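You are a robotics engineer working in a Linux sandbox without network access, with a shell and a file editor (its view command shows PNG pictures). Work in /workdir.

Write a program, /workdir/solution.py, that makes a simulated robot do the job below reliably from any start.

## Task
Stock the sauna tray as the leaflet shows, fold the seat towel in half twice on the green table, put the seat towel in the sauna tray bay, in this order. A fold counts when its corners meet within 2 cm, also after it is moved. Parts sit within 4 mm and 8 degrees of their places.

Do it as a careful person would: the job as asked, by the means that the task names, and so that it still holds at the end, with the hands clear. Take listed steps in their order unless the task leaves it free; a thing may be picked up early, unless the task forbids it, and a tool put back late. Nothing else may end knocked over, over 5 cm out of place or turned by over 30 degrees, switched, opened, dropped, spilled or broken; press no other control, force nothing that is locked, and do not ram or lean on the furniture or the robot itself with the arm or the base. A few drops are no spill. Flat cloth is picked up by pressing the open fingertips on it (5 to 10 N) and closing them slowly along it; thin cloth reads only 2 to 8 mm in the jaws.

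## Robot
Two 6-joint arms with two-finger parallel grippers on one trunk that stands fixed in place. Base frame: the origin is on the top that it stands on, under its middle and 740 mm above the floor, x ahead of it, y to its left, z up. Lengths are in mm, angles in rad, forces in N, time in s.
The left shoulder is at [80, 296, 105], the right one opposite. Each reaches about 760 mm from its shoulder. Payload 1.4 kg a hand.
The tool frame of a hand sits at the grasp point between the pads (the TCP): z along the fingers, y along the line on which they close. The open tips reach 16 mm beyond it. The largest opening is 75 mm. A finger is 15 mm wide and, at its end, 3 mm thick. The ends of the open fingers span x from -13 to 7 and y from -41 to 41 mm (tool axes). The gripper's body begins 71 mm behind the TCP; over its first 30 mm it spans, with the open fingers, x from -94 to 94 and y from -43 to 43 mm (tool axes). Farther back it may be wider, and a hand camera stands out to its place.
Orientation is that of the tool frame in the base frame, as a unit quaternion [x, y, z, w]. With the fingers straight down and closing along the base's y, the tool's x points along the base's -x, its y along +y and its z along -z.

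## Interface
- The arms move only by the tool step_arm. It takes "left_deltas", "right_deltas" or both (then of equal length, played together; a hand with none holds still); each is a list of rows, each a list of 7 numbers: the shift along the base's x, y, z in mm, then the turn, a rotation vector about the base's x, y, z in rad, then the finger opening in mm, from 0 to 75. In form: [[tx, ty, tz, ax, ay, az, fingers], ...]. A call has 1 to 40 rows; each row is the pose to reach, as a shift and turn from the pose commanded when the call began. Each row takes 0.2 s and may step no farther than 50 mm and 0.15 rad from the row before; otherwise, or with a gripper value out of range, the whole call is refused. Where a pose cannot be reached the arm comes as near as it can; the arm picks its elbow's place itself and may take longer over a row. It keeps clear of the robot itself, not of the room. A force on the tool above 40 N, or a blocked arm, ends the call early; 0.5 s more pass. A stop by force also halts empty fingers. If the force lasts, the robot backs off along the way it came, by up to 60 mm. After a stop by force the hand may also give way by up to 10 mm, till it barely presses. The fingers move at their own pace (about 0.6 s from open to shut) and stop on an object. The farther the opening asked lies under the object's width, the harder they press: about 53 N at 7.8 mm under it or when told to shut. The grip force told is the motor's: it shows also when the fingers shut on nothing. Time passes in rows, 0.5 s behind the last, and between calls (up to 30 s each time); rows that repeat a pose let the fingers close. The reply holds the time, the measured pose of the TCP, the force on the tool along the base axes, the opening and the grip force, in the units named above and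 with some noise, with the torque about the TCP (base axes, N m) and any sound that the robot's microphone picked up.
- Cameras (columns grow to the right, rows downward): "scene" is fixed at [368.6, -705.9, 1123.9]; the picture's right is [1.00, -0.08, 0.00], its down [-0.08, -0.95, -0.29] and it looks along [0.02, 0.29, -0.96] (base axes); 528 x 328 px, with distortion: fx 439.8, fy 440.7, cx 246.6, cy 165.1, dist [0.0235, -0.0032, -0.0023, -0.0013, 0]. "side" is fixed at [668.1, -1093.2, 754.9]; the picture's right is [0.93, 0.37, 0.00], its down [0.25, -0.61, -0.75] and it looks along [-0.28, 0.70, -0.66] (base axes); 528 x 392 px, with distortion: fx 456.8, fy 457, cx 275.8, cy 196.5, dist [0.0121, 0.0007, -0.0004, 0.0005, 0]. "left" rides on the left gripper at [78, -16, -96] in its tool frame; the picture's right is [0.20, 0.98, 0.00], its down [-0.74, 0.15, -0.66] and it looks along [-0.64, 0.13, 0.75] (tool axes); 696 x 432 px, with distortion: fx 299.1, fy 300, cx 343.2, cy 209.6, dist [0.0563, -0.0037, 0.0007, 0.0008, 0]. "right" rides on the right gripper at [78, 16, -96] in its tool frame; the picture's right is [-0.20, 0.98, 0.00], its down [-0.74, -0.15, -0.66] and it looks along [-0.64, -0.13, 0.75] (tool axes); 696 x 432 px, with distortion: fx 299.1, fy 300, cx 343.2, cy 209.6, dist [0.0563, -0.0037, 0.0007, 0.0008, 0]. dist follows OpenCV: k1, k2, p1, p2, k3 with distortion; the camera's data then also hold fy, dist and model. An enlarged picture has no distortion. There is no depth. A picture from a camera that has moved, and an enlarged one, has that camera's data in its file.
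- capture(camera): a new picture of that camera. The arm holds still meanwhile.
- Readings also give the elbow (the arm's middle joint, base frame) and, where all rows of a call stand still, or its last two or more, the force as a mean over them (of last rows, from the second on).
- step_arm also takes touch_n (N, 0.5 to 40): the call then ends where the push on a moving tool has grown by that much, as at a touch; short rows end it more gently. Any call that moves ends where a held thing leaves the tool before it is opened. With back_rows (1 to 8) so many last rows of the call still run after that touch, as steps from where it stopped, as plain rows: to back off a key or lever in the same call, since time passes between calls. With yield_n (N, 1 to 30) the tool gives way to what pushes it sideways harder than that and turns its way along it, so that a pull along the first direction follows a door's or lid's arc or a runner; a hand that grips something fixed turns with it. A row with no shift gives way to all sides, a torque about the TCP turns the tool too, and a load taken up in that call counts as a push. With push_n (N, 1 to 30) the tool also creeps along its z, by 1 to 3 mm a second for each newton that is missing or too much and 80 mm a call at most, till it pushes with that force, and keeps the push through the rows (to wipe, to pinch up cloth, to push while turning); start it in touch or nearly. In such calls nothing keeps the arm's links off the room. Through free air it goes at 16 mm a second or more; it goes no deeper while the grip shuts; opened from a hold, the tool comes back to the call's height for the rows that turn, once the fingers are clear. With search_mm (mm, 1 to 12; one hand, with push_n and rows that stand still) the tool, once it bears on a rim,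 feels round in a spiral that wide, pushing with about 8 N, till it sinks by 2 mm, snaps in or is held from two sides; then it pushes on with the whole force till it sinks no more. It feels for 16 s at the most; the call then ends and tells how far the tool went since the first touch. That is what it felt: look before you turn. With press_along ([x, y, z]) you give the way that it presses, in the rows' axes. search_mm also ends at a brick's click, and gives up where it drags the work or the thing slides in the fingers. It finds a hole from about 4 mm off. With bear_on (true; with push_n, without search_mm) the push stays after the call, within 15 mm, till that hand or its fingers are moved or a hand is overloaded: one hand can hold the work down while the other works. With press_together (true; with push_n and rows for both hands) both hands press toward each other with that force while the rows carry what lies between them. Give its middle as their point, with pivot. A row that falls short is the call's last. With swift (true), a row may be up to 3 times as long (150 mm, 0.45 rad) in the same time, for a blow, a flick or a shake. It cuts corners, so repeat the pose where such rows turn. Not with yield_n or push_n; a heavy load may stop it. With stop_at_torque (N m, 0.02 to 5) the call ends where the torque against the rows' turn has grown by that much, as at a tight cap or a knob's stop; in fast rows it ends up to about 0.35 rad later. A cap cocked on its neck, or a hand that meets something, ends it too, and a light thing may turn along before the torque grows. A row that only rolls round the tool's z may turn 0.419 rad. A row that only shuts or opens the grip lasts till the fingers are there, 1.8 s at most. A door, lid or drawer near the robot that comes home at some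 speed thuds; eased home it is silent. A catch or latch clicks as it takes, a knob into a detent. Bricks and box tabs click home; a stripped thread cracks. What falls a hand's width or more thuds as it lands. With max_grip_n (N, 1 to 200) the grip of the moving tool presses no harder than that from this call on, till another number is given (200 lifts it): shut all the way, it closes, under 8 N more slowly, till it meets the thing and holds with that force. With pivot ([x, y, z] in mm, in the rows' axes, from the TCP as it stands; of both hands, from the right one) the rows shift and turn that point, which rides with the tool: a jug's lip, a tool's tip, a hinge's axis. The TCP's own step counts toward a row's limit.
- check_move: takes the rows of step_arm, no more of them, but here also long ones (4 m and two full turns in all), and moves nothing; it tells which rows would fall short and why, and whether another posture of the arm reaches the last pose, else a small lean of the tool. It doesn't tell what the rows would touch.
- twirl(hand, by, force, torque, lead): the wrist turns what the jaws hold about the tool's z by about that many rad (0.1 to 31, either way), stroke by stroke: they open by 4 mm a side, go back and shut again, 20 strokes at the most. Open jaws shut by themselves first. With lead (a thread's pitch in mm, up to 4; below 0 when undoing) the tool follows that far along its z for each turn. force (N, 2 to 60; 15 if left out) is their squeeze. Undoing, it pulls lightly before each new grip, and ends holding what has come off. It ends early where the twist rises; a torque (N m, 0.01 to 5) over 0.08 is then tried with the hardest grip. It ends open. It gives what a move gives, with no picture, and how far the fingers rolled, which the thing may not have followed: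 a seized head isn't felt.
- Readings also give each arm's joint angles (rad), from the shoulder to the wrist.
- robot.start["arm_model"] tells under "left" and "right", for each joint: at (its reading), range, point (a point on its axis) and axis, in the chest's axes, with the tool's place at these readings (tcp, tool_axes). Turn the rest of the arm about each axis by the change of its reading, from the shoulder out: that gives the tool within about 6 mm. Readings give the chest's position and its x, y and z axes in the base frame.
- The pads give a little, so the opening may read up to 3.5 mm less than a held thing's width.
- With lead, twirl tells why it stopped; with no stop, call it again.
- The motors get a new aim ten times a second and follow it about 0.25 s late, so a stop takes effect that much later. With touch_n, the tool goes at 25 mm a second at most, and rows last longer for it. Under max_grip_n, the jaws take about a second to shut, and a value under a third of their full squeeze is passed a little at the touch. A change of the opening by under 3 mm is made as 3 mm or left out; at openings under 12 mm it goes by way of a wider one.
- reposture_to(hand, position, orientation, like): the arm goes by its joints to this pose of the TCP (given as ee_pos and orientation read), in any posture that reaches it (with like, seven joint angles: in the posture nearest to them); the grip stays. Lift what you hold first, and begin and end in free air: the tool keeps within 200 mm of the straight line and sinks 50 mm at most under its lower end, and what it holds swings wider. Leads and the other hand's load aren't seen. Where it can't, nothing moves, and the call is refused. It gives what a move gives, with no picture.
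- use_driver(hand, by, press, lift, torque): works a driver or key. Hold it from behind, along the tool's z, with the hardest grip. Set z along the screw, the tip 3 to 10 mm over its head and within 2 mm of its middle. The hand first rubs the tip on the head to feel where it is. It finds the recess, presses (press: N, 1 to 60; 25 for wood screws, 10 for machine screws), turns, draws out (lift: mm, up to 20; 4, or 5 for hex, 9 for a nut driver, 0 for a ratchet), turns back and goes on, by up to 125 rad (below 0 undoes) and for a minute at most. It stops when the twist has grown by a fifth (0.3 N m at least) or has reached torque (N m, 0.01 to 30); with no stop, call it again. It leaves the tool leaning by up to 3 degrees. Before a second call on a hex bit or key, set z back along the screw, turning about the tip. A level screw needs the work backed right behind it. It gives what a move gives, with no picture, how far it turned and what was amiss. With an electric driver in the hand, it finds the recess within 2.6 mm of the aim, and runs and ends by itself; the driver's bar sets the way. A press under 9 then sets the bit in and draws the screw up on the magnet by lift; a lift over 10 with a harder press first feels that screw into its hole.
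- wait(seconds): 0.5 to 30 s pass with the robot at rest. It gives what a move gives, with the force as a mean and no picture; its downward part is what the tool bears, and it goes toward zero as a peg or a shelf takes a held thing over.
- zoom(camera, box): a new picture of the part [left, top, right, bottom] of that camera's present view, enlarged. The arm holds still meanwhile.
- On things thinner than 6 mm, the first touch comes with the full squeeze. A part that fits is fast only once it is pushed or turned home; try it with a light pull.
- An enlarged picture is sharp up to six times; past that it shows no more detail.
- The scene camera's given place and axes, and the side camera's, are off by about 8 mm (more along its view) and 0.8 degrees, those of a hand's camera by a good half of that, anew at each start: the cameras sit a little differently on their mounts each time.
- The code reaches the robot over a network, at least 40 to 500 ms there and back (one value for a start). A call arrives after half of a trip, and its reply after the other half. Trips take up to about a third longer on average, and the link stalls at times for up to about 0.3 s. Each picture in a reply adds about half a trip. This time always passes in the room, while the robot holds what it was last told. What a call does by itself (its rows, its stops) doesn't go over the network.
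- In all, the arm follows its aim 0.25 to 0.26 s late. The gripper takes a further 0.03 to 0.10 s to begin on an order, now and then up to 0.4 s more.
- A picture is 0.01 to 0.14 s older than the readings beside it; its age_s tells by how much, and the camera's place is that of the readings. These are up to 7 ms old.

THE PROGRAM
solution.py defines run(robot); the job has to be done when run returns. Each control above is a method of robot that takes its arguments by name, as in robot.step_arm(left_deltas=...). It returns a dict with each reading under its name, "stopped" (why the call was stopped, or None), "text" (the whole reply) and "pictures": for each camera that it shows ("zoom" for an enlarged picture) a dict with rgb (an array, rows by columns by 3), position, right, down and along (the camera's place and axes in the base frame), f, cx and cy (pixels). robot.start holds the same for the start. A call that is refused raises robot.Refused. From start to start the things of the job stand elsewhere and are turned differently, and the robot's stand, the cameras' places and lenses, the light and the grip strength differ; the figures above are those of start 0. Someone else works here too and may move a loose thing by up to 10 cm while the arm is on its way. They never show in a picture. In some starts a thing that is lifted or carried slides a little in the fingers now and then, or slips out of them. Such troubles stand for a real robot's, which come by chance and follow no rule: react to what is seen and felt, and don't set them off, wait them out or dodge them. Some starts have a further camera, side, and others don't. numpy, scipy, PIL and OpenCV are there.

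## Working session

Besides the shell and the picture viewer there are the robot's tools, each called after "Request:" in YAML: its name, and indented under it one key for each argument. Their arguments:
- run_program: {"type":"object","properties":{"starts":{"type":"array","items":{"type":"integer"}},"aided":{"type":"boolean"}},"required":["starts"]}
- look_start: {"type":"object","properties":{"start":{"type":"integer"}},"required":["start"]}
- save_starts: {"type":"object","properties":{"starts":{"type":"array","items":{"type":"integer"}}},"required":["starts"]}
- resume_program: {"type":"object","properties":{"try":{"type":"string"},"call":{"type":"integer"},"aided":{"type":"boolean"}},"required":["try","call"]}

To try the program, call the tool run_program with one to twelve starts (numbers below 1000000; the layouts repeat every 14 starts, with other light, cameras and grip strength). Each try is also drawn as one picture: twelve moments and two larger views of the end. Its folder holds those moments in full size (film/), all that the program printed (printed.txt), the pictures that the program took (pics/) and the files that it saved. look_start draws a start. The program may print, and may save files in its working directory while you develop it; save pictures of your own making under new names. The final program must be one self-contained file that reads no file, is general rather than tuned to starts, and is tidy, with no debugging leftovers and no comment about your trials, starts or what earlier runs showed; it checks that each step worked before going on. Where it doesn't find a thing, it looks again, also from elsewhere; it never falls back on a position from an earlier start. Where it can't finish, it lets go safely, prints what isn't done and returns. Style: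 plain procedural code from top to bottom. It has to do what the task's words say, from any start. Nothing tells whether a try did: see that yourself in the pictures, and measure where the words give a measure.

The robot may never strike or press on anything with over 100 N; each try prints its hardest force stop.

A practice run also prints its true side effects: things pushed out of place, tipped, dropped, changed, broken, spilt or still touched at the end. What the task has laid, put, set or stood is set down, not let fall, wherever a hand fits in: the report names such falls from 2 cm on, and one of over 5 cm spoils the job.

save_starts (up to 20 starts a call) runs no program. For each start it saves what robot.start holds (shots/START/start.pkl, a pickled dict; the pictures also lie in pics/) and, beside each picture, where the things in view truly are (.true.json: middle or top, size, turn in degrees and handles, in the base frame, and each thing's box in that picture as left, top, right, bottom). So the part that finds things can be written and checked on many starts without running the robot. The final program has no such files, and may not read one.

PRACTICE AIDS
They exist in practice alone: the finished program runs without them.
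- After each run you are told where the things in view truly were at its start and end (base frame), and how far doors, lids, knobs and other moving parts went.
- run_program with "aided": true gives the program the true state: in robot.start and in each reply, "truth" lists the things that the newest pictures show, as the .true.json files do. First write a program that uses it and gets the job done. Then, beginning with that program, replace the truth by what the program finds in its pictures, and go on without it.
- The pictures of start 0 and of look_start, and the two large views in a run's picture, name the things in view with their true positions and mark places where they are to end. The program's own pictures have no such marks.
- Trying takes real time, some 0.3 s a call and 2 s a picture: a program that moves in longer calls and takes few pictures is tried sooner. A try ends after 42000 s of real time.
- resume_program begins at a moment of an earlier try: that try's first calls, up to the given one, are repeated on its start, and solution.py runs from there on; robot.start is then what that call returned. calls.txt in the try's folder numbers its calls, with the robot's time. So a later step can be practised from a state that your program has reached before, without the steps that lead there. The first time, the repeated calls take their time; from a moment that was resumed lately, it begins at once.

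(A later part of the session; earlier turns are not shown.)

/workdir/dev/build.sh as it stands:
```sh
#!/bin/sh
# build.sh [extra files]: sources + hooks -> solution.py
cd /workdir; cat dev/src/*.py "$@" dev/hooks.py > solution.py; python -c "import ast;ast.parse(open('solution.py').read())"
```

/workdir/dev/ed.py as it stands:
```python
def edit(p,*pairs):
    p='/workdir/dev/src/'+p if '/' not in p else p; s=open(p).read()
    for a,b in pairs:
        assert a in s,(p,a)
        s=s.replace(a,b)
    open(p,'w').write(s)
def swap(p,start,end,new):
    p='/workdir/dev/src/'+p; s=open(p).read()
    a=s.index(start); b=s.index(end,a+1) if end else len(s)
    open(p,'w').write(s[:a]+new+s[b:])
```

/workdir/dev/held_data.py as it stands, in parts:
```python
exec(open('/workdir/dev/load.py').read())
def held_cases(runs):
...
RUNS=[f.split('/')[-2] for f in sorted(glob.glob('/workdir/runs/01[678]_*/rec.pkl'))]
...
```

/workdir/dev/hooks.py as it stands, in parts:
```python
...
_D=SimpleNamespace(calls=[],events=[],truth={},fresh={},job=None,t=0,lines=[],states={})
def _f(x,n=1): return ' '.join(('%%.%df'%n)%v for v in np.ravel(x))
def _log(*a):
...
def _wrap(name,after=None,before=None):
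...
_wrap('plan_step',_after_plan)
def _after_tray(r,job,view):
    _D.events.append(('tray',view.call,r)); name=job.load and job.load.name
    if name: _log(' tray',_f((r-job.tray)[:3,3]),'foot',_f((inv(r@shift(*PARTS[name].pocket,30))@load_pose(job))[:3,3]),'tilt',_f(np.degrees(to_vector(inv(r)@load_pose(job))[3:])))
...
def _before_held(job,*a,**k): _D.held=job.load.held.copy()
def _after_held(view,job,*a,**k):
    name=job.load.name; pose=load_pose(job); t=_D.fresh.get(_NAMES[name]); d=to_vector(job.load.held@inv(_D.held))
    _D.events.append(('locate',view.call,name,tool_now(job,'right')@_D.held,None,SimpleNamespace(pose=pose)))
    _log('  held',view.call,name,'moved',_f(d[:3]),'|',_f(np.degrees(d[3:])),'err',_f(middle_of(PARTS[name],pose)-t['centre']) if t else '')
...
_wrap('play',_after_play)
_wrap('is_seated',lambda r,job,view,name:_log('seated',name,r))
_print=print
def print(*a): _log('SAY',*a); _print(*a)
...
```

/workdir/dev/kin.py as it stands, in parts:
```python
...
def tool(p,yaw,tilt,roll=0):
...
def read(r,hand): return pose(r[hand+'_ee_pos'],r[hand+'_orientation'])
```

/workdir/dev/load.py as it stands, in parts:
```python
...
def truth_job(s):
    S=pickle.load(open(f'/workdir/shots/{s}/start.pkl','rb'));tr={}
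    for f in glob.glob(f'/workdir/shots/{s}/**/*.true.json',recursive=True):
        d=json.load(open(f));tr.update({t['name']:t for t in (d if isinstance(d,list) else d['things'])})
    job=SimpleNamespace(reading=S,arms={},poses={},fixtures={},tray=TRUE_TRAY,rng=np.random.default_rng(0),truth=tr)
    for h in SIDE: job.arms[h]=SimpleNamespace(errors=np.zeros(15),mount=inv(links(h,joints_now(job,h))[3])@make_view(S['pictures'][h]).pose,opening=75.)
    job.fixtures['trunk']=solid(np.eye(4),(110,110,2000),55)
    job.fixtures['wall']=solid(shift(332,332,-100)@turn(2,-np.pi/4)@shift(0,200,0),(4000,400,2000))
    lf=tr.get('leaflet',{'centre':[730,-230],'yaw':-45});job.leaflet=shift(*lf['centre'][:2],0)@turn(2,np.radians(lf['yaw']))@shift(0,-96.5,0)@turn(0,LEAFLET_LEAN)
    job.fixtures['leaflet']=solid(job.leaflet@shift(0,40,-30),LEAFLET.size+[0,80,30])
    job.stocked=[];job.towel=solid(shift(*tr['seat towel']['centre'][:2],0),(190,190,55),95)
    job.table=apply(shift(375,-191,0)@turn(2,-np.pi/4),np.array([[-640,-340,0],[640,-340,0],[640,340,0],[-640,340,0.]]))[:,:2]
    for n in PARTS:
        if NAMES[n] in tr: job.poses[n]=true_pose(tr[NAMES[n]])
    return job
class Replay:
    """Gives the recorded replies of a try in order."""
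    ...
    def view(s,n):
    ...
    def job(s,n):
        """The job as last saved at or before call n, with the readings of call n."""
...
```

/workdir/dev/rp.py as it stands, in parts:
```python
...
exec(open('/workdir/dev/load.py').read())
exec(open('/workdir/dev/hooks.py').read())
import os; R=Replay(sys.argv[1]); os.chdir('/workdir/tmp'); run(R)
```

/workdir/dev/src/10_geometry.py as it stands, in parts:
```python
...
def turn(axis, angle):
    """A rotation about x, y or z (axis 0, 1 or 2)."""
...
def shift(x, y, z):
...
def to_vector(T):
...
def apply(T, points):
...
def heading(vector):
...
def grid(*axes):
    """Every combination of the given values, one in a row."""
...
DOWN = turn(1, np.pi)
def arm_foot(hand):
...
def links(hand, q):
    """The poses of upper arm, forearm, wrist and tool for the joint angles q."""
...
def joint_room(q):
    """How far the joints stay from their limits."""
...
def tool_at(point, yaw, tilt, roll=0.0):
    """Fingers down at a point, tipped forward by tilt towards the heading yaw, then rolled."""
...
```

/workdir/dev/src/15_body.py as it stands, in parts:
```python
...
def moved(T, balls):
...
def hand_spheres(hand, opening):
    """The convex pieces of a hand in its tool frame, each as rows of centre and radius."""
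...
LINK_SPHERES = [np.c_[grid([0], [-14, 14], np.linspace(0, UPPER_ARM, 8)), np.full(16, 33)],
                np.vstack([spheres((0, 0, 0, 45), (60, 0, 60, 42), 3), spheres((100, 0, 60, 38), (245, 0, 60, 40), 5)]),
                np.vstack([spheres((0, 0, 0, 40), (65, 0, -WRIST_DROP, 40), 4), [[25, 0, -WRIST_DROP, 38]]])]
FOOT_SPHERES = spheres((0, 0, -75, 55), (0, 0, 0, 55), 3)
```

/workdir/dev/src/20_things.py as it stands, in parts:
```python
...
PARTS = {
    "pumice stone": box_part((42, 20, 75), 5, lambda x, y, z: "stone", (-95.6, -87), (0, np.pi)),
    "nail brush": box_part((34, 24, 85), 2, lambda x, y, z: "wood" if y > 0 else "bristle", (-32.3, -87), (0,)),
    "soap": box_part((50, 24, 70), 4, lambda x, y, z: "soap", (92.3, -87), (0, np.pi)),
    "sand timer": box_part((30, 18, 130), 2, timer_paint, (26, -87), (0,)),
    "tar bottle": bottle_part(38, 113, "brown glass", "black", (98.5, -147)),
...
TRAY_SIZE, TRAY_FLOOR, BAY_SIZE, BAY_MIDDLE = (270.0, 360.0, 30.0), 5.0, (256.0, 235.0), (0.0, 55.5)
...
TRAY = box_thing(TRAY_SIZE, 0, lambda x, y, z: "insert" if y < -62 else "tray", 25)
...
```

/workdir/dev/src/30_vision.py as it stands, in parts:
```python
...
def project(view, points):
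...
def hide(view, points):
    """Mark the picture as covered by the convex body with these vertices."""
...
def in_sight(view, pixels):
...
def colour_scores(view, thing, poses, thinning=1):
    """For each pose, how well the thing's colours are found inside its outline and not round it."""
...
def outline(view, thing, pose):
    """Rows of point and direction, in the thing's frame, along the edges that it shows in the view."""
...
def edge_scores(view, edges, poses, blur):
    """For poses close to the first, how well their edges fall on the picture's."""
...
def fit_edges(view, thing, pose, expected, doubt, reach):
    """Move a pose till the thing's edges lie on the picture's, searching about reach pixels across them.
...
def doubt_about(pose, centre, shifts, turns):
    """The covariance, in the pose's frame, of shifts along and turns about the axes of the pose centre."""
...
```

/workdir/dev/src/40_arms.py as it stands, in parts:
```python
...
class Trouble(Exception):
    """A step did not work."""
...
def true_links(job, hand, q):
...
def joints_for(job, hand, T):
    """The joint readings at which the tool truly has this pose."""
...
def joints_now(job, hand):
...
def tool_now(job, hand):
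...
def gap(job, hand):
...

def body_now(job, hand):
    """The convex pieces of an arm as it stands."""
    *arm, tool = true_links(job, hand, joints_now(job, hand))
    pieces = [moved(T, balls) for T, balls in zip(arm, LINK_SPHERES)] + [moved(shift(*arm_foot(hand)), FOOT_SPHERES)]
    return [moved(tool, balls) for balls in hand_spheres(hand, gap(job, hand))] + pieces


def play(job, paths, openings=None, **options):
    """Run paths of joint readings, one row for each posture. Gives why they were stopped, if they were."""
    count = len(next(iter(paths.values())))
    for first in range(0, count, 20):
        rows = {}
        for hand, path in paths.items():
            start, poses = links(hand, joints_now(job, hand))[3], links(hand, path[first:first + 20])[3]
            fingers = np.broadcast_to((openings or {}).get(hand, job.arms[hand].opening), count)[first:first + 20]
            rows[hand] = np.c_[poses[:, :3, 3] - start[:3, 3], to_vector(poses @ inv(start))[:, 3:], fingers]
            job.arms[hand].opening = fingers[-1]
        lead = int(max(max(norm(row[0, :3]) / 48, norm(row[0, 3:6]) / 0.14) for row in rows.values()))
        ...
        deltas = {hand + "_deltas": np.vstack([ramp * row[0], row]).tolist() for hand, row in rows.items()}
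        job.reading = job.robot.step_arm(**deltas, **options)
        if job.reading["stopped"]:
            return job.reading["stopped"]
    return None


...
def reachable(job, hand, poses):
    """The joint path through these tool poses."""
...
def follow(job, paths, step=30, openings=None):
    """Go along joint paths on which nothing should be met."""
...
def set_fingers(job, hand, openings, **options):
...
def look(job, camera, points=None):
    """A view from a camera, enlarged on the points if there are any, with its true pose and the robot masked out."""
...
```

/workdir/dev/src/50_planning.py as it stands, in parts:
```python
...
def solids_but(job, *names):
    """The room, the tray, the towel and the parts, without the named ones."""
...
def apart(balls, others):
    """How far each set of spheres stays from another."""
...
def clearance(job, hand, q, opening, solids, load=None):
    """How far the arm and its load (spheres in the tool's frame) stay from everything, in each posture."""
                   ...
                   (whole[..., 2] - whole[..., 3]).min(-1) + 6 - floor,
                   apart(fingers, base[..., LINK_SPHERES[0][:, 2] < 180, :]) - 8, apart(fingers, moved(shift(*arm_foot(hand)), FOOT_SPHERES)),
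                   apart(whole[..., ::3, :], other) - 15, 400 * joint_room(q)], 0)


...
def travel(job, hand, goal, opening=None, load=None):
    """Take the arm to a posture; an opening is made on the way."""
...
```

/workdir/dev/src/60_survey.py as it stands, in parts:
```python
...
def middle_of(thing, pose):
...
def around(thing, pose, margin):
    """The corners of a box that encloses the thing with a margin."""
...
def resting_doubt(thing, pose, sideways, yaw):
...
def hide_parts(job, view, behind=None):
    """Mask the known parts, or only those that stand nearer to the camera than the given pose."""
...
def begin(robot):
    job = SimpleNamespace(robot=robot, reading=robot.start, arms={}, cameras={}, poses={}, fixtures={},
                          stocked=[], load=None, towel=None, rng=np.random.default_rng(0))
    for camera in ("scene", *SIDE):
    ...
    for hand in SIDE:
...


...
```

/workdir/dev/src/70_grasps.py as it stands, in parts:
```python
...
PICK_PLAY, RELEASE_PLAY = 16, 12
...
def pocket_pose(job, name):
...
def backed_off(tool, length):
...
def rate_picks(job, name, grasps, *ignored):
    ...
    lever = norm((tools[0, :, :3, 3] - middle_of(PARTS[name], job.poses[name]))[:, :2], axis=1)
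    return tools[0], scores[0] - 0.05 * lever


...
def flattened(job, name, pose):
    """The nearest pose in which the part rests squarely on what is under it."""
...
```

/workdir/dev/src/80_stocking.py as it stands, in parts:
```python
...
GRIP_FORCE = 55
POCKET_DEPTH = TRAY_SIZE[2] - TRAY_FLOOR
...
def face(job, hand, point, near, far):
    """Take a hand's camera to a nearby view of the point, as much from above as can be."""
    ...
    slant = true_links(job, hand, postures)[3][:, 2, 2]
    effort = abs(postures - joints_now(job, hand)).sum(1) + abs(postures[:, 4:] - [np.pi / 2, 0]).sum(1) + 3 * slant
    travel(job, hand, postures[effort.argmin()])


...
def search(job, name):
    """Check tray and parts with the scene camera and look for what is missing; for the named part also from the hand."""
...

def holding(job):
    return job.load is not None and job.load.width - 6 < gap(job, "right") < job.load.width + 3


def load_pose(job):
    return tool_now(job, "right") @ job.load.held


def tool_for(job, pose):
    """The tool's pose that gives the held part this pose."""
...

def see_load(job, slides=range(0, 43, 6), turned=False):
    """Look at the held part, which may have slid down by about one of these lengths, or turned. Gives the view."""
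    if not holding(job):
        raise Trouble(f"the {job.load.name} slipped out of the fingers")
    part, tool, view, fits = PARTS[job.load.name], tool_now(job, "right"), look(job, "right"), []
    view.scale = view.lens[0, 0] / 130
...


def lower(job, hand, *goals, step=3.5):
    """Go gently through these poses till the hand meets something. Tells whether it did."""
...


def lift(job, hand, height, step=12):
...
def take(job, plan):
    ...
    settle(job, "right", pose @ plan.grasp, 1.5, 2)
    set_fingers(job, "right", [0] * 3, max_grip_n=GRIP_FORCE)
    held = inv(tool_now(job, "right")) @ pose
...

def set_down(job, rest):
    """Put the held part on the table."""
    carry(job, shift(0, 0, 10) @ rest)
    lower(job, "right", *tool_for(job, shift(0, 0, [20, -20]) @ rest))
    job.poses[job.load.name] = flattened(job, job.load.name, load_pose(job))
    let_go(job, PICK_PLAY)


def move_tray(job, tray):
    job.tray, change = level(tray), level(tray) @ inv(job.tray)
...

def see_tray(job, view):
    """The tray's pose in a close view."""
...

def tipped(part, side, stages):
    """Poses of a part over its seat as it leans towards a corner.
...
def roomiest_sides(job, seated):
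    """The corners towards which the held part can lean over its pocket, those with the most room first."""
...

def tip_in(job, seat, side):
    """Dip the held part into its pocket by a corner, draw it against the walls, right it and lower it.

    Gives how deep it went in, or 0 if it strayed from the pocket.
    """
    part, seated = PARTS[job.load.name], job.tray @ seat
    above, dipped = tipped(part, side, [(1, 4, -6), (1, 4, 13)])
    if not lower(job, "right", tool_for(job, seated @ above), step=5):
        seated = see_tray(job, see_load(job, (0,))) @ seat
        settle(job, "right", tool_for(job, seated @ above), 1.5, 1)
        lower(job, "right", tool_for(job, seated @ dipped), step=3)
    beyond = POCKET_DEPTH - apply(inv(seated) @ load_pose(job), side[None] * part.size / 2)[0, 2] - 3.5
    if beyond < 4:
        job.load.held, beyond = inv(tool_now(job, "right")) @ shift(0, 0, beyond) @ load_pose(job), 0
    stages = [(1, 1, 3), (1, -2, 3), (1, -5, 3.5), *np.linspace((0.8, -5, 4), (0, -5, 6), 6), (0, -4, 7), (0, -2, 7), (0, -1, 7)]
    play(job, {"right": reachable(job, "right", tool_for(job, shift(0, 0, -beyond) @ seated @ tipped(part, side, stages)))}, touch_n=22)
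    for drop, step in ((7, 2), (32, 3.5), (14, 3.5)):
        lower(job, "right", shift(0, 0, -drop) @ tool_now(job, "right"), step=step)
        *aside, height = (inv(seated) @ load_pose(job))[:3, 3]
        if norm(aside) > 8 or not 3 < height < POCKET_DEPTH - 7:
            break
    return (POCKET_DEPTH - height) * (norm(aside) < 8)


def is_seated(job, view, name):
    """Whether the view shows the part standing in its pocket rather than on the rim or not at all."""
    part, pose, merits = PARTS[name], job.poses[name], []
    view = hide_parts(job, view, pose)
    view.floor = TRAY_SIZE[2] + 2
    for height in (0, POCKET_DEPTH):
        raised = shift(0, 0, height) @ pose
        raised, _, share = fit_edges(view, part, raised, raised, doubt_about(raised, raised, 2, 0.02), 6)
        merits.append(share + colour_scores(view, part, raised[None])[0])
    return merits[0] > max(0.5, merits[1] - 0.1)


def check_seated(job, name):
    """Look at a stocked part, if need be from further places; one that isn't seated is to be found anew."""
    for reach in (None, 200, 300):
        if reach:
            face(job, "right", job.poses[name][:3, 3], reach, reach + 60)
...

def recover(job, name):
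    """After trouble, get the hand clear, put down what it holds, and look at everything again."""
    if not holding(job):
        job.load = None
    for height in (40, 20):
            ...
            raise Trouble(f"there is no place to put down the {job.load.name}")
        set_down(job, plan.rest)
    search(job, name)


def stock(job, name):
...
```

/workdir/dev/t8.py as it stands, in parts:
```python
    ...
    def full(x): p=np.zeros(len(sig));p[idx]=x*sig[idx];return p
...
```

```bash
cd /workdir; awk '$1>=52 && $1<=64' runs/018_start6/log.txt | cut -c1-140; cat > dev/t21.py <<'EOF'
__name__='x'; exec(open('/workdir/dev/held_data.py').read())
out=[]
for c in held_cases(RUNS[int(sys.argv[1])::2]):
    part=PARTS[c.name]; v=c.R.view(c.n); v.scale=v.lens[0,0]/130; tool=c.tool; P=tool@c.first
    c.job.poses.pop(c.name,None); v=hide_parts(c.job,v,P)
    true=-(c.t['centre'][2]-middle_of(part,P)[2]); rows=[]
    for s in range(0,57,4):
        pose=tool@shift(*-s*tool[2,:3]*[1,0,1])@c.first
        pose2,_,share=fit_edges(v,part,pose,pose,doubt_about(pose,tool,(1,1,1),0.005),3)
        rows.append((share,colour_scores(v,part,pose2[None])[0],edge_scores(v,outline(v,part,pose2),pose2[None],1.0)[0]))
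    out.append((c.folder,c.n,c.name,true,np.array(rows)))
pickle.dump(out,open('/workdir/tmp/sl%s.pkl'%sys.argv[1],'wb'))
EOF
(OMP_NUM_THREADS=1 python dev/t21.py 0 & OMP_NUM_THREADS=1 python dev/t21.py 1; wait); python - <<'EOF'
import pickle,numpy as np
D=sum([pickle.load(open('/workdir/tmp/sl%d.pkl'%i,'rb')) for i in (0,1)],[]);S=np.arange(0,57,4);print(len(D))
for w in ((1,0,0),(1,0.5,0),(1,1,0),(0,0.5,1),(1,1,1),(0.5,1,1)):
    neg=[];pos=[]
    for f,n,name,t,r in D:
        sc=r@w/sum(w); i=sc[2:].argmax()+2; m=sc[i]-sc[:2].max()
        if t>10: pos.append('%s %.0f->%d %.2f'%(name[:4],t,S[i],m))
        else: neg.append((round(m,2),name[:4],int(S[i]),f[1:3]+f[-1],n))
    print(w,pos,'\n   ',[(float(a),*b) for a,*b in sorted(neg)[-4:]])
EOF
```

```text
52 t61   locate 52 right lotion bottle col 0.71 share 0.82 moved -1.9 0.5 -0.2 | -0.0 -0.1 0.3 err 0.9 -0.6 -0.7
52 t61   locate 52 right tar bottle col 0.73 share 0.70 moved -1.5 1.3 -0.3 | 0.1 0.1 0.4 err 1.5 0.6 -0.9
52 t61   locate 52 right sand timer col 0.67 share 0.88 moved -1.4 0.5 0.1 | -0.1 0.3 0.0 err 2.2 -0.2 -0.6
52 t61   locate 52 right nail brush col 0.56 share 0.76 moved -1.9 0.3 -0.6 | 0.1 -0.0 0.1 err 0.8 -0.7 -1.1
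52 t61 PLAN pumice stone relay 4 t-11 h59 w42
52 t61 TAKE
53 t67   step r 19 d -159.9 -5.7 -41.3 at 168 -298 111 F -0 -0 1 gap 58.0 0.1  
54 t67   locate 54 right pumice stone col 0.59 share 0.77 moved 1.4 -2.7 0.1 | -0.2 -0.1 -1.3 err -0.2 0.8 -0.6
55 t68   step r 2 d -5.6 7.2 -14.1 at 161 -290 97 F 0 0 0 gap 58.0 0.1  
56 t69   step r 5 d -3.0 6.5 -39.4 at 161 -288 89 F -0 -1 0 gap 58.0 0.1  
57 t70   step r 3 d -3.1 4.4 -31.6 at 161 -288 89 F 0 -1 -0 gap 58.0 0.0  
58 t71   step r 3 d -3.1 4.4 -31.6 at 161 -288 89 F -0 -1 0 gap 58.0 0.1  
59 t72   step r 3 d 0.0 0.0 0.0 at 162 -287 89 F -1 -0 2 gap 40.6 58.2 {'max_grip_n': 55} 
60 t74   step r 4 d -0.2 0.1 38.0 at 162 -287 126 F 0 0 -1 gap 40.6 58.2  
61 t74   held 61 pumice stone moved -0.2 -0.1 -0.1 | 0.1 0.0 0.1 err 0.5 -0.5 0.1
61 t74 SET_DOWN
62 t78   step r 17 d 124.3 -182.0 -14.5 at 287 -469 112 F -1 1 -1 gap 40.6 58.4  
63 t78   held 63 pumice stone moved -0.2 0.0 -0.1 | 0.1 0.1 0.1 err 1.2 0.5 0.0
64 t81   step r 13 d -0.8 -0.6 -42.5 at 286 -469 90 F -1 0 -1 gap 40.6 57.7 {'touch_n': 7} stopped in row 10 (right hand): the force on the 
64 t81 LET_GO
224
(1, 0, 0) ['sand 14->12 0.18', 'sand 16->56 -0.03', 'soap 32->8 -0.02', 'soap 39->36 0.45', 'sand 45->28 0.17', 'nail 54->48 0.23'] 
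    [(0.08, 'sand', 28, '182', 177), (0.09, 'nail', 12, '160', 87), (0.09, 'sand', 28, '164', 173), (0.17, 'pumi', 36, '173', 61)]
(1, 0.5, 0) ['sand 14->12 0.10', 'sand 16->56 -0.08', 'soap 32->8 -0.00', 'soap 39->36 0.36', 'sand 45->36 0.19', 'nail 54->48 0.16'] 
    [(0.05, 'sand', 24, '182', 177), (0.06, 'nail', 12, '172', 86), (0.06, 'sand', 20, '164', 173), (0.12, 'pumi', 36, '173', 61)]
(1, 1, 0) ['sand 14->12 0.07', 'sand 16->44 -0.09', 'soap 32->8 0.01', 'soap 39->36 0.31', 'sand 45->36 0.24', 'nail 54->48 0.13'] 
    [(0.04, 'sand', 24, '182', 177), (0.04, 'tar ', 16, '189', 266), (0.06, 'nail', 12, '172', 86), (0.09, 'pumi', 36, '173', 61)]
(0, 0.5, 1) ['sand 14->8 0.08', 'sand 16->12 -0.07', 'soap 32->32 0.16', 'soap 39->36 0.29', 'sand 45->36 0.17', 'nail 54->44 0.21'] 
    [(0.07, 'pumi', 16, '171', 73), (0.09, 'nail', 40, '173', 83), (0.09, 'pumi', 32, '186', 197), (0.11, 'pumi', 44, '173', 61)]
(1, 1, 1) ['sand 14->12 0.08', 'sand 16->44 -0.11', 'soap 32->32 0.07', 'soap 39->36 0.32', 'sand 45->36 0.18', 'nail 54->44 0.17'] 
    [(0.04, 'nail', 12, '171', 95), (0.04, 'nail', 36, '173', 83), (0.05, 'pumi', 32, '186', 197), (0.11, 'pumi', 36, '173', 61)]
(0.5, 1, 1) ['sand 14->8 0.07', 'sand 16->8 -0.09', 'soap 32->32 0.10', 'soap 39->36 0.30', 'sand 45->36 0.20', 'nail 54->44 0.17'] 
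    [(0.04, 'nail', 12, '171', 95), (0.04, 'nail', 36, '173', 83), (0.06, 'pumi', 32, '186', 197), (0.1, 'pumi', 36, '173', 61)]
```

```bash
cd /workdir; python - <<'EOF'
exec(open('/workdir/dev/load.py').read())
R=Replay('018_start6');print(R.rec['calls'][55][2]['text'][:700])
job=R.job(57);q=joints_now(job,'right');print(q)
upper,fore,wrist,tool=true_links(job,'right',q)
for i,b in enumerate(hand_spheres('right',58)):
    f=moved(tool,b);print(i,apart(f,moved(upper,LINK_SPHERES[0])).round(),apart(f,moved(shift(*arm_foot('right')),FOOT_SPHERES)).round(),apart(f,moved(fore,LINK_SPHERES[1])).round())
print(apart(moved(wrist,LINK_SPHERES[2]),moved(upper,LINK_SPHERES[0])),tool)
import collections
c=collections.Counter()
for f in glob.glob('/workdir/runs/01[678]*/rec.pkl'):
    for n,(name,kw,r) in enumerate(pickle.load(open(f,'rb'))['calls']):
        if name=='step_arm':
            t=[l for l in r['text'].split('\n') if ':' not in l[:22] or 'short' in l]
            import re
            for l in t: c[re.sub(r'[-\d.]+','#',l)[:200]]+=1
for k,v in c.most_common(12): print(v,k)
EOF
```

```text
t: 69.3
left_ee_pos: [300.1, 241.9, 131.1]
left_orientation: [0.002, 1.0, -0.003, 0.001]
left_force: [0.8, 0.4, 0.3]
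left_torque: [0.01, 0.0, 0.0]
left_finger_gap: 75.0
left_grasp_force: 0.0
left_joint angles: [0.199, 0.065, 0.0, 1.733, 1.34, 1.564, 0.195]
left_elbow: [96.0, 292.9, 367.8]
right_ee_pos: [161.4, -287.8, 89.2]
right_orientation: [0.485, 0.869, 0.044, -0.092]
right_force: [-0.1, -1.1, 0.5]
right_torque: [-0.02, 0.01, 0.01]
right_finger_gap: 58.0
right_grasp_force: 0.1
right_joint angles: [-0.347, -0.41, 0.0, 2.344, 1.377, 1.456, 0.66]
right_elbow: [-20.1, -270.9, 346.9]
right hand out of reach, approached as far as the arm can: row 2 (row 2: the arm would meet the robot's body; 
[-0.35 -0.41  2.34  1.38  1.46  0.66]
0 11.0 13.0 175.0
1 12.0 13.0 138.0
2 71.0 73.0 173.0
3 72.0 76.0 135.0
4 42.0 43.0 103.0
5 82.0 82.0 -8.0
6 60.0 83.0 107.0
7 72.0 93.0 70.0
127.23722178475202 [[  -0.52    0.84   -0.12  162.14]
 [   0.82    0.54    0.18 -286.82]
 [   0.22   -0.01   -0.98   90.45]
 [   0.      0.      0.      1.  ]]
1593 right joints allow a turn about the tool's z of: [#, #]
144 stopped in row # (right hand): the force on the tool changed by as much as was asked; the commanded pose now lies on the row's line, as far along as the tool got
4 stopped in row # (right hand): the held thing left the tool; the commanded pose is now the measured one
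3 right hand out of reach, approached as far as the arm can: row # (row #: the arm would meet the robot's body; short by # mm and # rad)
1 stopped in row # (right hand): the force on the tool changed by as much as was asked (hand on the robot's body); the commanded pose now lies on the row's line, as far along as the tool got
1 right hand out of reach, approached as far as the arm can: row # (row #: the arm can't take that pose from this posture; short by # mm and # rad)
```

```bash
cd /workdir; python - <<'EOF'
exec(open('/workdir/dev/ed.py').read())
edit('50_planning.py',('''< 180, :]) - 8, apart(fingers, moved(shift(*arm_foot(hand)), FOOT_SPHERES)),''','''< 180, :]) - 10, apart(fingers, moved(shift(*arm_foot(hand)), FOOT_SPHERES)) - 11,'''))
edit('40_arms.py',('''        if job.reading["stopped"]:
''','''        if job.load and not holding(job):
            raise Trouble(f"the {job.load.name} slipped out of the fingers")
        if job.reading["stopped"]:
'''),
('''def body_now(job, hand):''','''def holding(job):
    """Whether the right hand's opening still fits the part that it took."""
    return job.load is not None and job.load.width - 6 < gap(job, "right") < job.load.width + 3


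def body_now(job, hand):'''))
swap('80_stocking.py','def holding(job)','def load_pose','')
swap('80_stocking.py','def see_load(','def lower(','''def see_load(job):
    """Note how far the held part has slid down in the fingers, if it clearly has."""
    part, tool, pose = PARTS[job.load.name], tool_now(job, "right"), load_pose(job)
    view = hide_parts(job, look(job, "right"), pose)
    view.scale = view.lens[0, 0] / 130
    downward = [-tool[2, :3], job.load.down] if -tool[2, :3] @ job.load.down < 0.95 else [-tool[2, :3]]
    slides, scores = [length * down * [1, 0, 1] for down in downward for length in range(0, 57, 4)], []
    for slide in slides:
        pose = tool @ shift(*slide) @ job.load.held
        pose, _, share = fit_edges(view, part, pose, pose, doubt_about(pose, tool, 1, 0.005), 3)
        score = share + colour_scores(view, part, pose[None])[0] + edge_scores(view, outline(view, part, pose), pose[None], 1)[0]
        scores.append(score - 0.2 * (norm(slide) > 5) - 0.08 * (norm(slide) > 0))
    job.load.held, job.load.down = shift(*slides[np.argmax(scores)]) @ job.load.held, downward[0]


''')
swap('80_stocking.py','''    set_fingers(job, "right", [0] * 3, max_grip_n''','def set_down(','''    if norm((tool_now(job, "right") - pose @ plan.grasp)[:3, 3]) > 7:
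        job.barred.append(joints_for(job, "right", plan.pick))
        let_go(job, opening)
        raise Trouble(f"the hand did not get down to the {name}")
    set_fingers(job, "right", [0] * 3, max_grip_n=GRIP_FORCE)
    tool = tool_now(job, "right")
    held = shift(0, -middle_of(part, inv(tool) @ pose)[1], 0) @ inv(tool) @ pose
    job.load = SimpleNamespace(name=name, width=plan.width, held=held, taken=held, down=-tool[2, :3])
    if not holding(job):
        job.barred.append(joints_for(job, "right", plan.pick))
        let_go(job, opening)
        raise Trouble(f"the fingers missed the {name}")
    lift(job, "right", 38)
    see_load(job)


def let_go(job, opening):
    """Open the fingers and draw them back as far as the arm reaches."""
    job.load = None
    set_fingers(job, "right", [min(opening, 75)] * 2)
    path = joints_for(job, "right", backed_off(tool_now(job, "right"), np.arange(0, 56, 5)))
    follow(job, {"right": path[:max(2, np.cumprod(joint_room(path) > -0.02).sum())]}, 12)


def carry(job, goal):
    """Bring the held part over a pose, high enough to allow for its sliding down on the way, and look at it there."""
    part = PARTS[job.load.name]
    points = apply(job.load.held, np.vstack([part.skin[::7, :3], part.pieces[0][::19]]))
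    height, lean = grid([58, 46, 34, 22, 14], [0, 0.15, 0.3]).T
    tool = tool_for(job, goal)
    outward = shift(*tool[:3, 3]) @ turn(2, heading(tool[:3, 3] - arm_foot("right")))
    postures = joints_for(job, "right", shift(0, 0, height) @ outward @ turn(1, -lean) @ inv(outward) @ tool)
    room = clearance(job, "right", postures, job.load.width, solids_but(job), np.c_[points, np.full(len(points), 2)])
    best = (np.minimum(room, 16) + 0.2 * height - 10 * lean).argmax()
    points = np.vstack([points, points - tool[2, :3] * np.clip(room[best] - 12, 0, 25)])
    travel(job, "right", postures[best], load=np.c_[points, np.full(len(points), 2)])
    see_load(job)


''')
swap('80_stocking.py','def set_down(','def move_tray','''def set_down(job, rest):
    """Put the held part on the table."""
    carry(job, rest)
    lower(job, "right", *tool_for(job, shift(0, 0, [20, -10]) @ rest), rest @ shift(0, 0, 0) @ inv(job.load.taken), step=5)
    job.poses[job.load.name] = flattened(job, job.load.name, load_pose(job))
    let_go(job, job.load.width + PICK_PLAY)


'''.replace('''*tool_for(job, shift(0, 0, [20, -10]) @ rest), rest @ shift(0, 0, 0) @ inv(job.load.taken), step=5)''','''*tool_for(job, shift(0, 0, [20, -15 - slid(job)]) @ rest), step=4)'''))
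edit('80_stocking.py',('''def see_load(''','''def slid(job):
    """How much lower the held part is thought to hang than when it was taken."""
    return max((tool_now(job, "right") @ (job.load.taken - job.load.held))[2, 3], 0)


def see_load('''))
swap('80_stocking.py','def see_tray(','def tipped(','''def see_tray(job):
    """The tray's pose as the hand's camera sees it past the held part."""
    view = hide_parts(job, look(job, "right"))
    for piece in PARTS[job.load.name].pieces:
        hide(view, apply(load_pose(job), piece))
    doubt = doubt_about(job.tray, view.pose, 1.5, 0.005) + resting_doubt(TRAY, job.tray, 1.5, 0.008)
    tray, _, share = fit_edges(view, TRAY, job.tray, job.tray, doubt, 7)
    if share < 0.3 and in_sight(view, project(view, apply(tray, TRAY.edges[:, :3]))).sum() > 80:
        raise Trouble("the tray is no longer where it was")
    return tray


''')
swap('80_stocking.py','def tip_in(','def recover(','''def tip_in(job, seat, side):
    """Dip the held part into its pocket by a corner, draw it against the walls, right it and lower it.

    Gives how deep it went in, or 0 if it strayed from the pocket.
    """
    part, seated, doubtful = PARTS[job.load.name], job.tray @ seat, slid(job)
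    high, low, dipped = tipped(part, side, [(1, 4.5, -11), (1, 4.5, -5), (1, 4.5, 13 + doubtful)])
    if not lower(job, "right", tool_for(job, seated @ high), step=5):
        seated = see_tray(job) @ seat
        lower(job, "right", *tool_for(job, seated @ [low, dipped]), step=3)
    beyond = POCKET_DEPTH - apply(inv(seated) @ load_pose(job), side[None] * part.size / 2)[0, 2] - 3.5
    felt = beyond if beyond < 4 else min(beyond, doubtful)
    job.load.held = inv(tool_now(job, "right")) @ shift(0, 0, felt) @ load_pose(job)
    stages = [(1, 1, 3), (1, -3, 3), (1, -6, 3.5), *np.linspace((0.8, -6, 4), (0, -6, 6), 6), (0, -4, 7), (0, -2, 7), (0, -1, 7)]
    poses = tool_for(job, shift(0, 0, felt - beyond) @ seated @ tipped(part, side, stages))
    play(job, {"right": reachable(job, "right", poses)}, touch_n=22)
    for drop, step in ((7, 2), (32, 3.5), (14, 3.5)):
        lower(job, "right", shift(0, 0, -drop) @ tool_now(job, "right"), step=step)
        *aside, height = (inv(seated) @ load_pose(job))[:3, 3]
        if norm(aside) > 9 or not 4 < height < POCKET_DEPTH - 5:
            break
    return (POCKET_DEPTH - height) * (norm(aside) < 9)


def seat_merits(job, view, name):
    """How well the view shows the part standing in its pocket, and standing on the rim."""
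    part, pose, merits = PARTS[name], pocket_pose(job, name), []
    view = hide_parts(job, view, pose)
    view.floor, view.scale = TRAY_SIZE[2] + 2, view.lens[0, 0] / norm((pose - view.pose)[:3, 3])
    for height in (0, POCKET_DEPTH):
        raised = shift(0, 0, height) @ pose
        raised, _, share = fit_edges(view, part, raised, raised, doubt_about(raised, raised, (2.5, 2.5, 1.5), 0.02), 6)
        merits.append(share + colour_scores(view, part, raised[None])[0] + edge_scores(view, outline(view, part, raised), raised[None], 1)[0])
    return merits


def check_pocket(job, name):
    """Look at a part's pocket, from up to three places, and note whether the part stands in it."""
    pose, merits = pocket_pose(job, name), []
    job.poses[name] = pose
    for reach in (200, 260, 320):
        face(job, "right", middle_of(PARTS[name], pose), reach, reach + 60)
        merits.append(seat_merits(job, look(job, "right", around(PARTS[name], pose, 45)), name))
        seated, raised = np.mean(merits, 0)
        if seated > max(1.0, raised + 0.15) or seated < 0.4:
            break
    job.stocked = [other for other in job.stocked if other != name]
    if seated > max(0.8, raised):
        job.stocked.append(name)
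    else:
        del job.poses[name]


def insert(job, rest):
    """Stand the held part in its pocket."""
    name, seat = job.load.name, inv(job.tray) @ rest
    carry(job, shift(0, 0, POCKET_DEPTH) @ rest)
    for attempt in range(4):
        sides = roomiest_sides(job, job.tray @ seat)
        if tip_in(job, seat, sides[attempt % len(sides)]) > POCKET_DEPTH - 8:
            let_go(job, job.load.width + RELEASE_PLAY)
            return check_pocket(job, name)
        lift(job, "right", max(TRAY_SIZE[2] - load_pose(job)[2, 3], 0) + 14, 8)
    raise Trouble(f"the {name} does not go into its pocket")


''')
edit('80_stocking.py',('''    if not holding(job):
        job.load = None
    for height''','''    over_pocket = job.load and norm((load_pose(job) - pocket_pose(job, job.load.name))[:2, 3]) < 60
    if not holding(job):
        job.load = None
    for height'''),
('''        set_down(job, plan.rest)
    search(job, name)''','''        set_down(job, plan.rest)
    elif over_pocket:
        check_pocket(job, name)
    search(job, name)'''),
('''                recover(job, name)
            look_over''','''                recover(job, name)
            if name in job.stocked:
                return
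            look_over'''),
('''    effort = abs(postures - joints_now(job, hand)).sum(1) + abs(postures[:, 4:] - [np.pi / 2, 0]).sum(1) + 3 * slant
''','''    effort = abs(postures - joints_now(job, hand)).sum(1) + abs(postures[:, 4:] - [np.pi / 2, 0]).sum(1) + 3 * slant
    effort += job.rng.uniform(0, 0.6, len(effort))
'''))
edit('70_grasps.py',('''    return tools[0], scores[0] - 0.05 * lever''','''    q = joints_for(job, "right", tools[0])
    failed = sum(abs(q - barred).max(1) < 0.2 for barred in job.barred)
    return tools[0], scores[0] - 0.05 * lever - 6 * failed'''))
edit('60_survey.py',('stocked=[], load=None,','stocked=[], barred=[], load=None,'))
edit('/workdir/dev/load.py',("job.stocked=[];job.towel","job.stocked=[];job.barred=[];job.load=None;job.towel"))
s=open('/workdir/dev/hooks.py').read()
s=s.replace("def _after_tray(r,job,view):\n    _D.events.append(('tray',view.call,r))","def _after_tray(r,job):\n    _D.events.append(('tray',len(_D.calls),r))")
s=s.replace("def _after_held(view,job,*a,**k):\n","def _after_held(view,job,*a,**k):\n    view=SimpleNamespace(call=len(_D.calls))\n")
s=s.replace("_wrap('is_seated',lambda r,job,view,name:_log('seated',name,r))","_wrap('seat_merits',lambda r,job,view,name:_log('seated',name,_f(r,2)))")
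open('/workdir/dev/hooks.py','w').write(s)
EOF
(OMP_NUM_THREADS=1 timeout 560 python dev/t12.py 6 8 9 10 > tmp/a.txt 2>&1 &  OMP_NUM_THREADS=1 timeout 560 python dev/t12.py 4 11 12 13 > tmp/b.txt 2>&1; wait); cat tmp/a.txt tmp/b.txt; dev/build.sh
```

```text
6 pumi NONE | nail 9 t12 h77 w24 | soap* 9 t0 h46 w50 | soap 8 t30 h62 w24 | sand* 6 t90 h74 w30 | sand* 8 t66 h66 w30 | sand 14 t36 h74 w18
8 pumi NONE | nail 7 t-17 h77 w34 | soap* 9 t0 h54 w50 | soap 8 t30 h62 w24 | sand* 7 t90 h74 w30 | sand* 9 t66 h66 w30 | sand 14 t30 h82 w18
9 pumi 15 t12 h59 w20 | nail* 13 t42 h53 w34 | nail 15 t12 h61 w24 | soap 5 t30 h62 w24 | sand* 5 t90 h82 w30 | sand* 8 t66 h66 w30 | sand 14 t24 h74 w18
10 pumi 11 t0 h59 w20 | nail 14 t12 h77 w24 | soap 5 t30 h62 w24 | sand* 6 t90 h74 w30 | sand* 8 t66 h66 w30 | sand 14 t30 h74 w18
4 pumi 15 t0 h59 w20 | nail 15 t12 h61 w24 | soap 7 t30 h62 w24 | sand* 5 t90 h66 w30 | sand* 8 t66 h66 w30 | sand 14 t24 h82 w18
11 pumi 11 t6 h67 w42 | nail 15 t12 h61 w24 | soap 7 t30 h62 w24 | sand* 8 t72 h82 w30 | sand 15 t24 h82 w18
12 pumi* 10 t-35 h27 w20 | pumi 15 t0 h59 w20 | nail 7 t30 h53 w24 | soap 7 t30 h62 w24 | sand* 7 t90 h74 w30 | sand* 9 t72 h82 w30 | sand 14 t24 h74 w18 | hone* 5 t-5 h48 w41 8s
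13 pumi 15 t0 h59 w20 | nail* 13 t0 h53 w34 | nail 14 t12 h61 w24 | soap 6 t30 h62 w24 | sand* 7 t90 h74 w30 | sand* 9 t72 h82 w30 | sand 14 t24 h74 w18
```

```bash
cd /workdir; cat > dev/x2.py <<'EOF'

def _main(robot):
    job=begin(robot); job.table=np.array([[-2000,-2000],[2000,-2000],[2000,2000],[-2000,2000.]])
    rng=np.random.default_rng(1); out=[]
    q=joints_for(job,'right',tool_at([230,-300,175],0,0.1))
    follow(job,{'right':np.array([joints_now(job,'right'),[-1,-0.2,1.4,1.2,1.57,0],q])})
    start=links('right',joints_now(job,'right'))[3]
    while len(out)<500:
        r,b,z=rng.uniform(70,190),rng.uniform(-0.9,0.9),rng.uniform(20,100); o=float(rng.choice([36,58]))
        T=shift(60+r*np.cos(b),-300+r*np.sin(b),z)@turn(2,b+rng.uniform(-1.9,1.9))@turn(1,-rng.uniform(-0.9,0.5))@DOWN
        q=joints_for(job,'right',T)
        if joint_room(q)<0.05: continue
        up,fo,wr,tool=true_links(job,'right',q); f=moved(tool,np.vstack(hand_spheres('right',o)))
        d=min(apart(f,moved(up,LINK_SPHERES[0])),apart(f,moved(shift(*arm_foot('right')),FOOT_SPHERES)))
        if not -15<d<35: continue
        rows=[[*(P[:3,3]-start[:3,3]),*to_vector(P@inv(start))[3:],o] for P in (shift(0,0,175-z)@shift(40*np.cos(b),40*np.sin(b),0)@T,shift(40*np.cos(b),40*np.sin(b),40)@T,T)]
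        try: t=robot.check_move(right_deltas=np.array(rows).tolist())['text']
        except robot.Refused as e: t='REF '+str(e)
        out.append((q,o,t))
    _pk.dump(out,open('self.pkl','wb'))
EOF
dev/build.sh dev/x2.py
```

```text
(no output)
```

Request:
run_program:
  starts: [8]

```text
start 8: the program ran to its end; ended at 33 s after 505 calls; force stops 0; side effects: none; picture: runs/019_start8/film.png
truly, at the start (base frame, mm): tar shampoo bottle middle [317.0, -431.0, 57.0], turned 14.0 degrees; lotion bottle middle [381.0, -381.0, 52.0], turned -130.0 degrees; birch scent bottle middle [232.0, -488.0, 49.0], turned -176.0 degrees; sauna honey bottle middle [282.0, -367.0, 40.0], turned -59.0 degrees; tar soap bar middle [173.0, -437.0, 35.0], turned 120.0 degrees; sauna sand timer middle [458.0, -277.0, 9.0], turned -51.0 degrees; nail brush middle [403.0, -198.0, 43.0], turned -158.0 degrees; pumice stone middle [154.0, -278.0, 38.0], turned 53.0 degrees; seat towel middle [223.0, -124.0, 20.0], its own corners [[189.0, -124.0, 3.0], [96.0, -152.0, 8.0], [230.0, -249.0, 3.0], [311.0, 32.0, 3.0]], 31% lying open; green table top [375.0, -191.0, 0.0], turned -45.0 degrees; sauna tray bay top [541.0, -463.0, 5.0], turned -45.0 degrees; sauna tray middle [502.0, -502.0, 15.0], turned -45.0 degrees; leaflet middle [717.0, -275.0, 133.0], turned -43.0 degrees
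truly, at the end (base frame, mm): tar shampoo bottle middle [317.0, -431.0, 57.0], turned 14.0 degrees; lotion bottle middle [381.0, -381.0, 52.0], turned -130.0 degrees; birch scent bottle middle [232.0, -488.0, 49.0], turned -176.0 degrees; sauna honey bottle middle [282.0, -367.0, 40.0], turned -59.0 degrees; tar soap bar middle [173.0, -437.0, 35.0], turned 120.0 degrees; sauna sand timer middle [458.0, -277.0, 9.0], turned -51.0 degrees; nail brush middle [403.0, -198.0, 43.0], turned -158.0 degrees; pumice stone middle [154.0, -278.0, 38.0], turned 53.0 degrees; seat towel middle [223.0, -124.0, 20.0], its own corners [[189.0, -124.0, 3.0], [96.0, -152.0, 8.0], [230.0, -249.0, 3.0], [311.0, 32.0, 3.0]], 31% lying open; green table top [375.0, -191.0, 0.0], turned -45.0 degrees; sauna tray bay top [541.0, -463.0, 5.0], turned -45.0 degrees; sauna tray middle [502.0, -502.0, 15.0], turned -45.0 degrees
505 t7 END cpu 2 0
```

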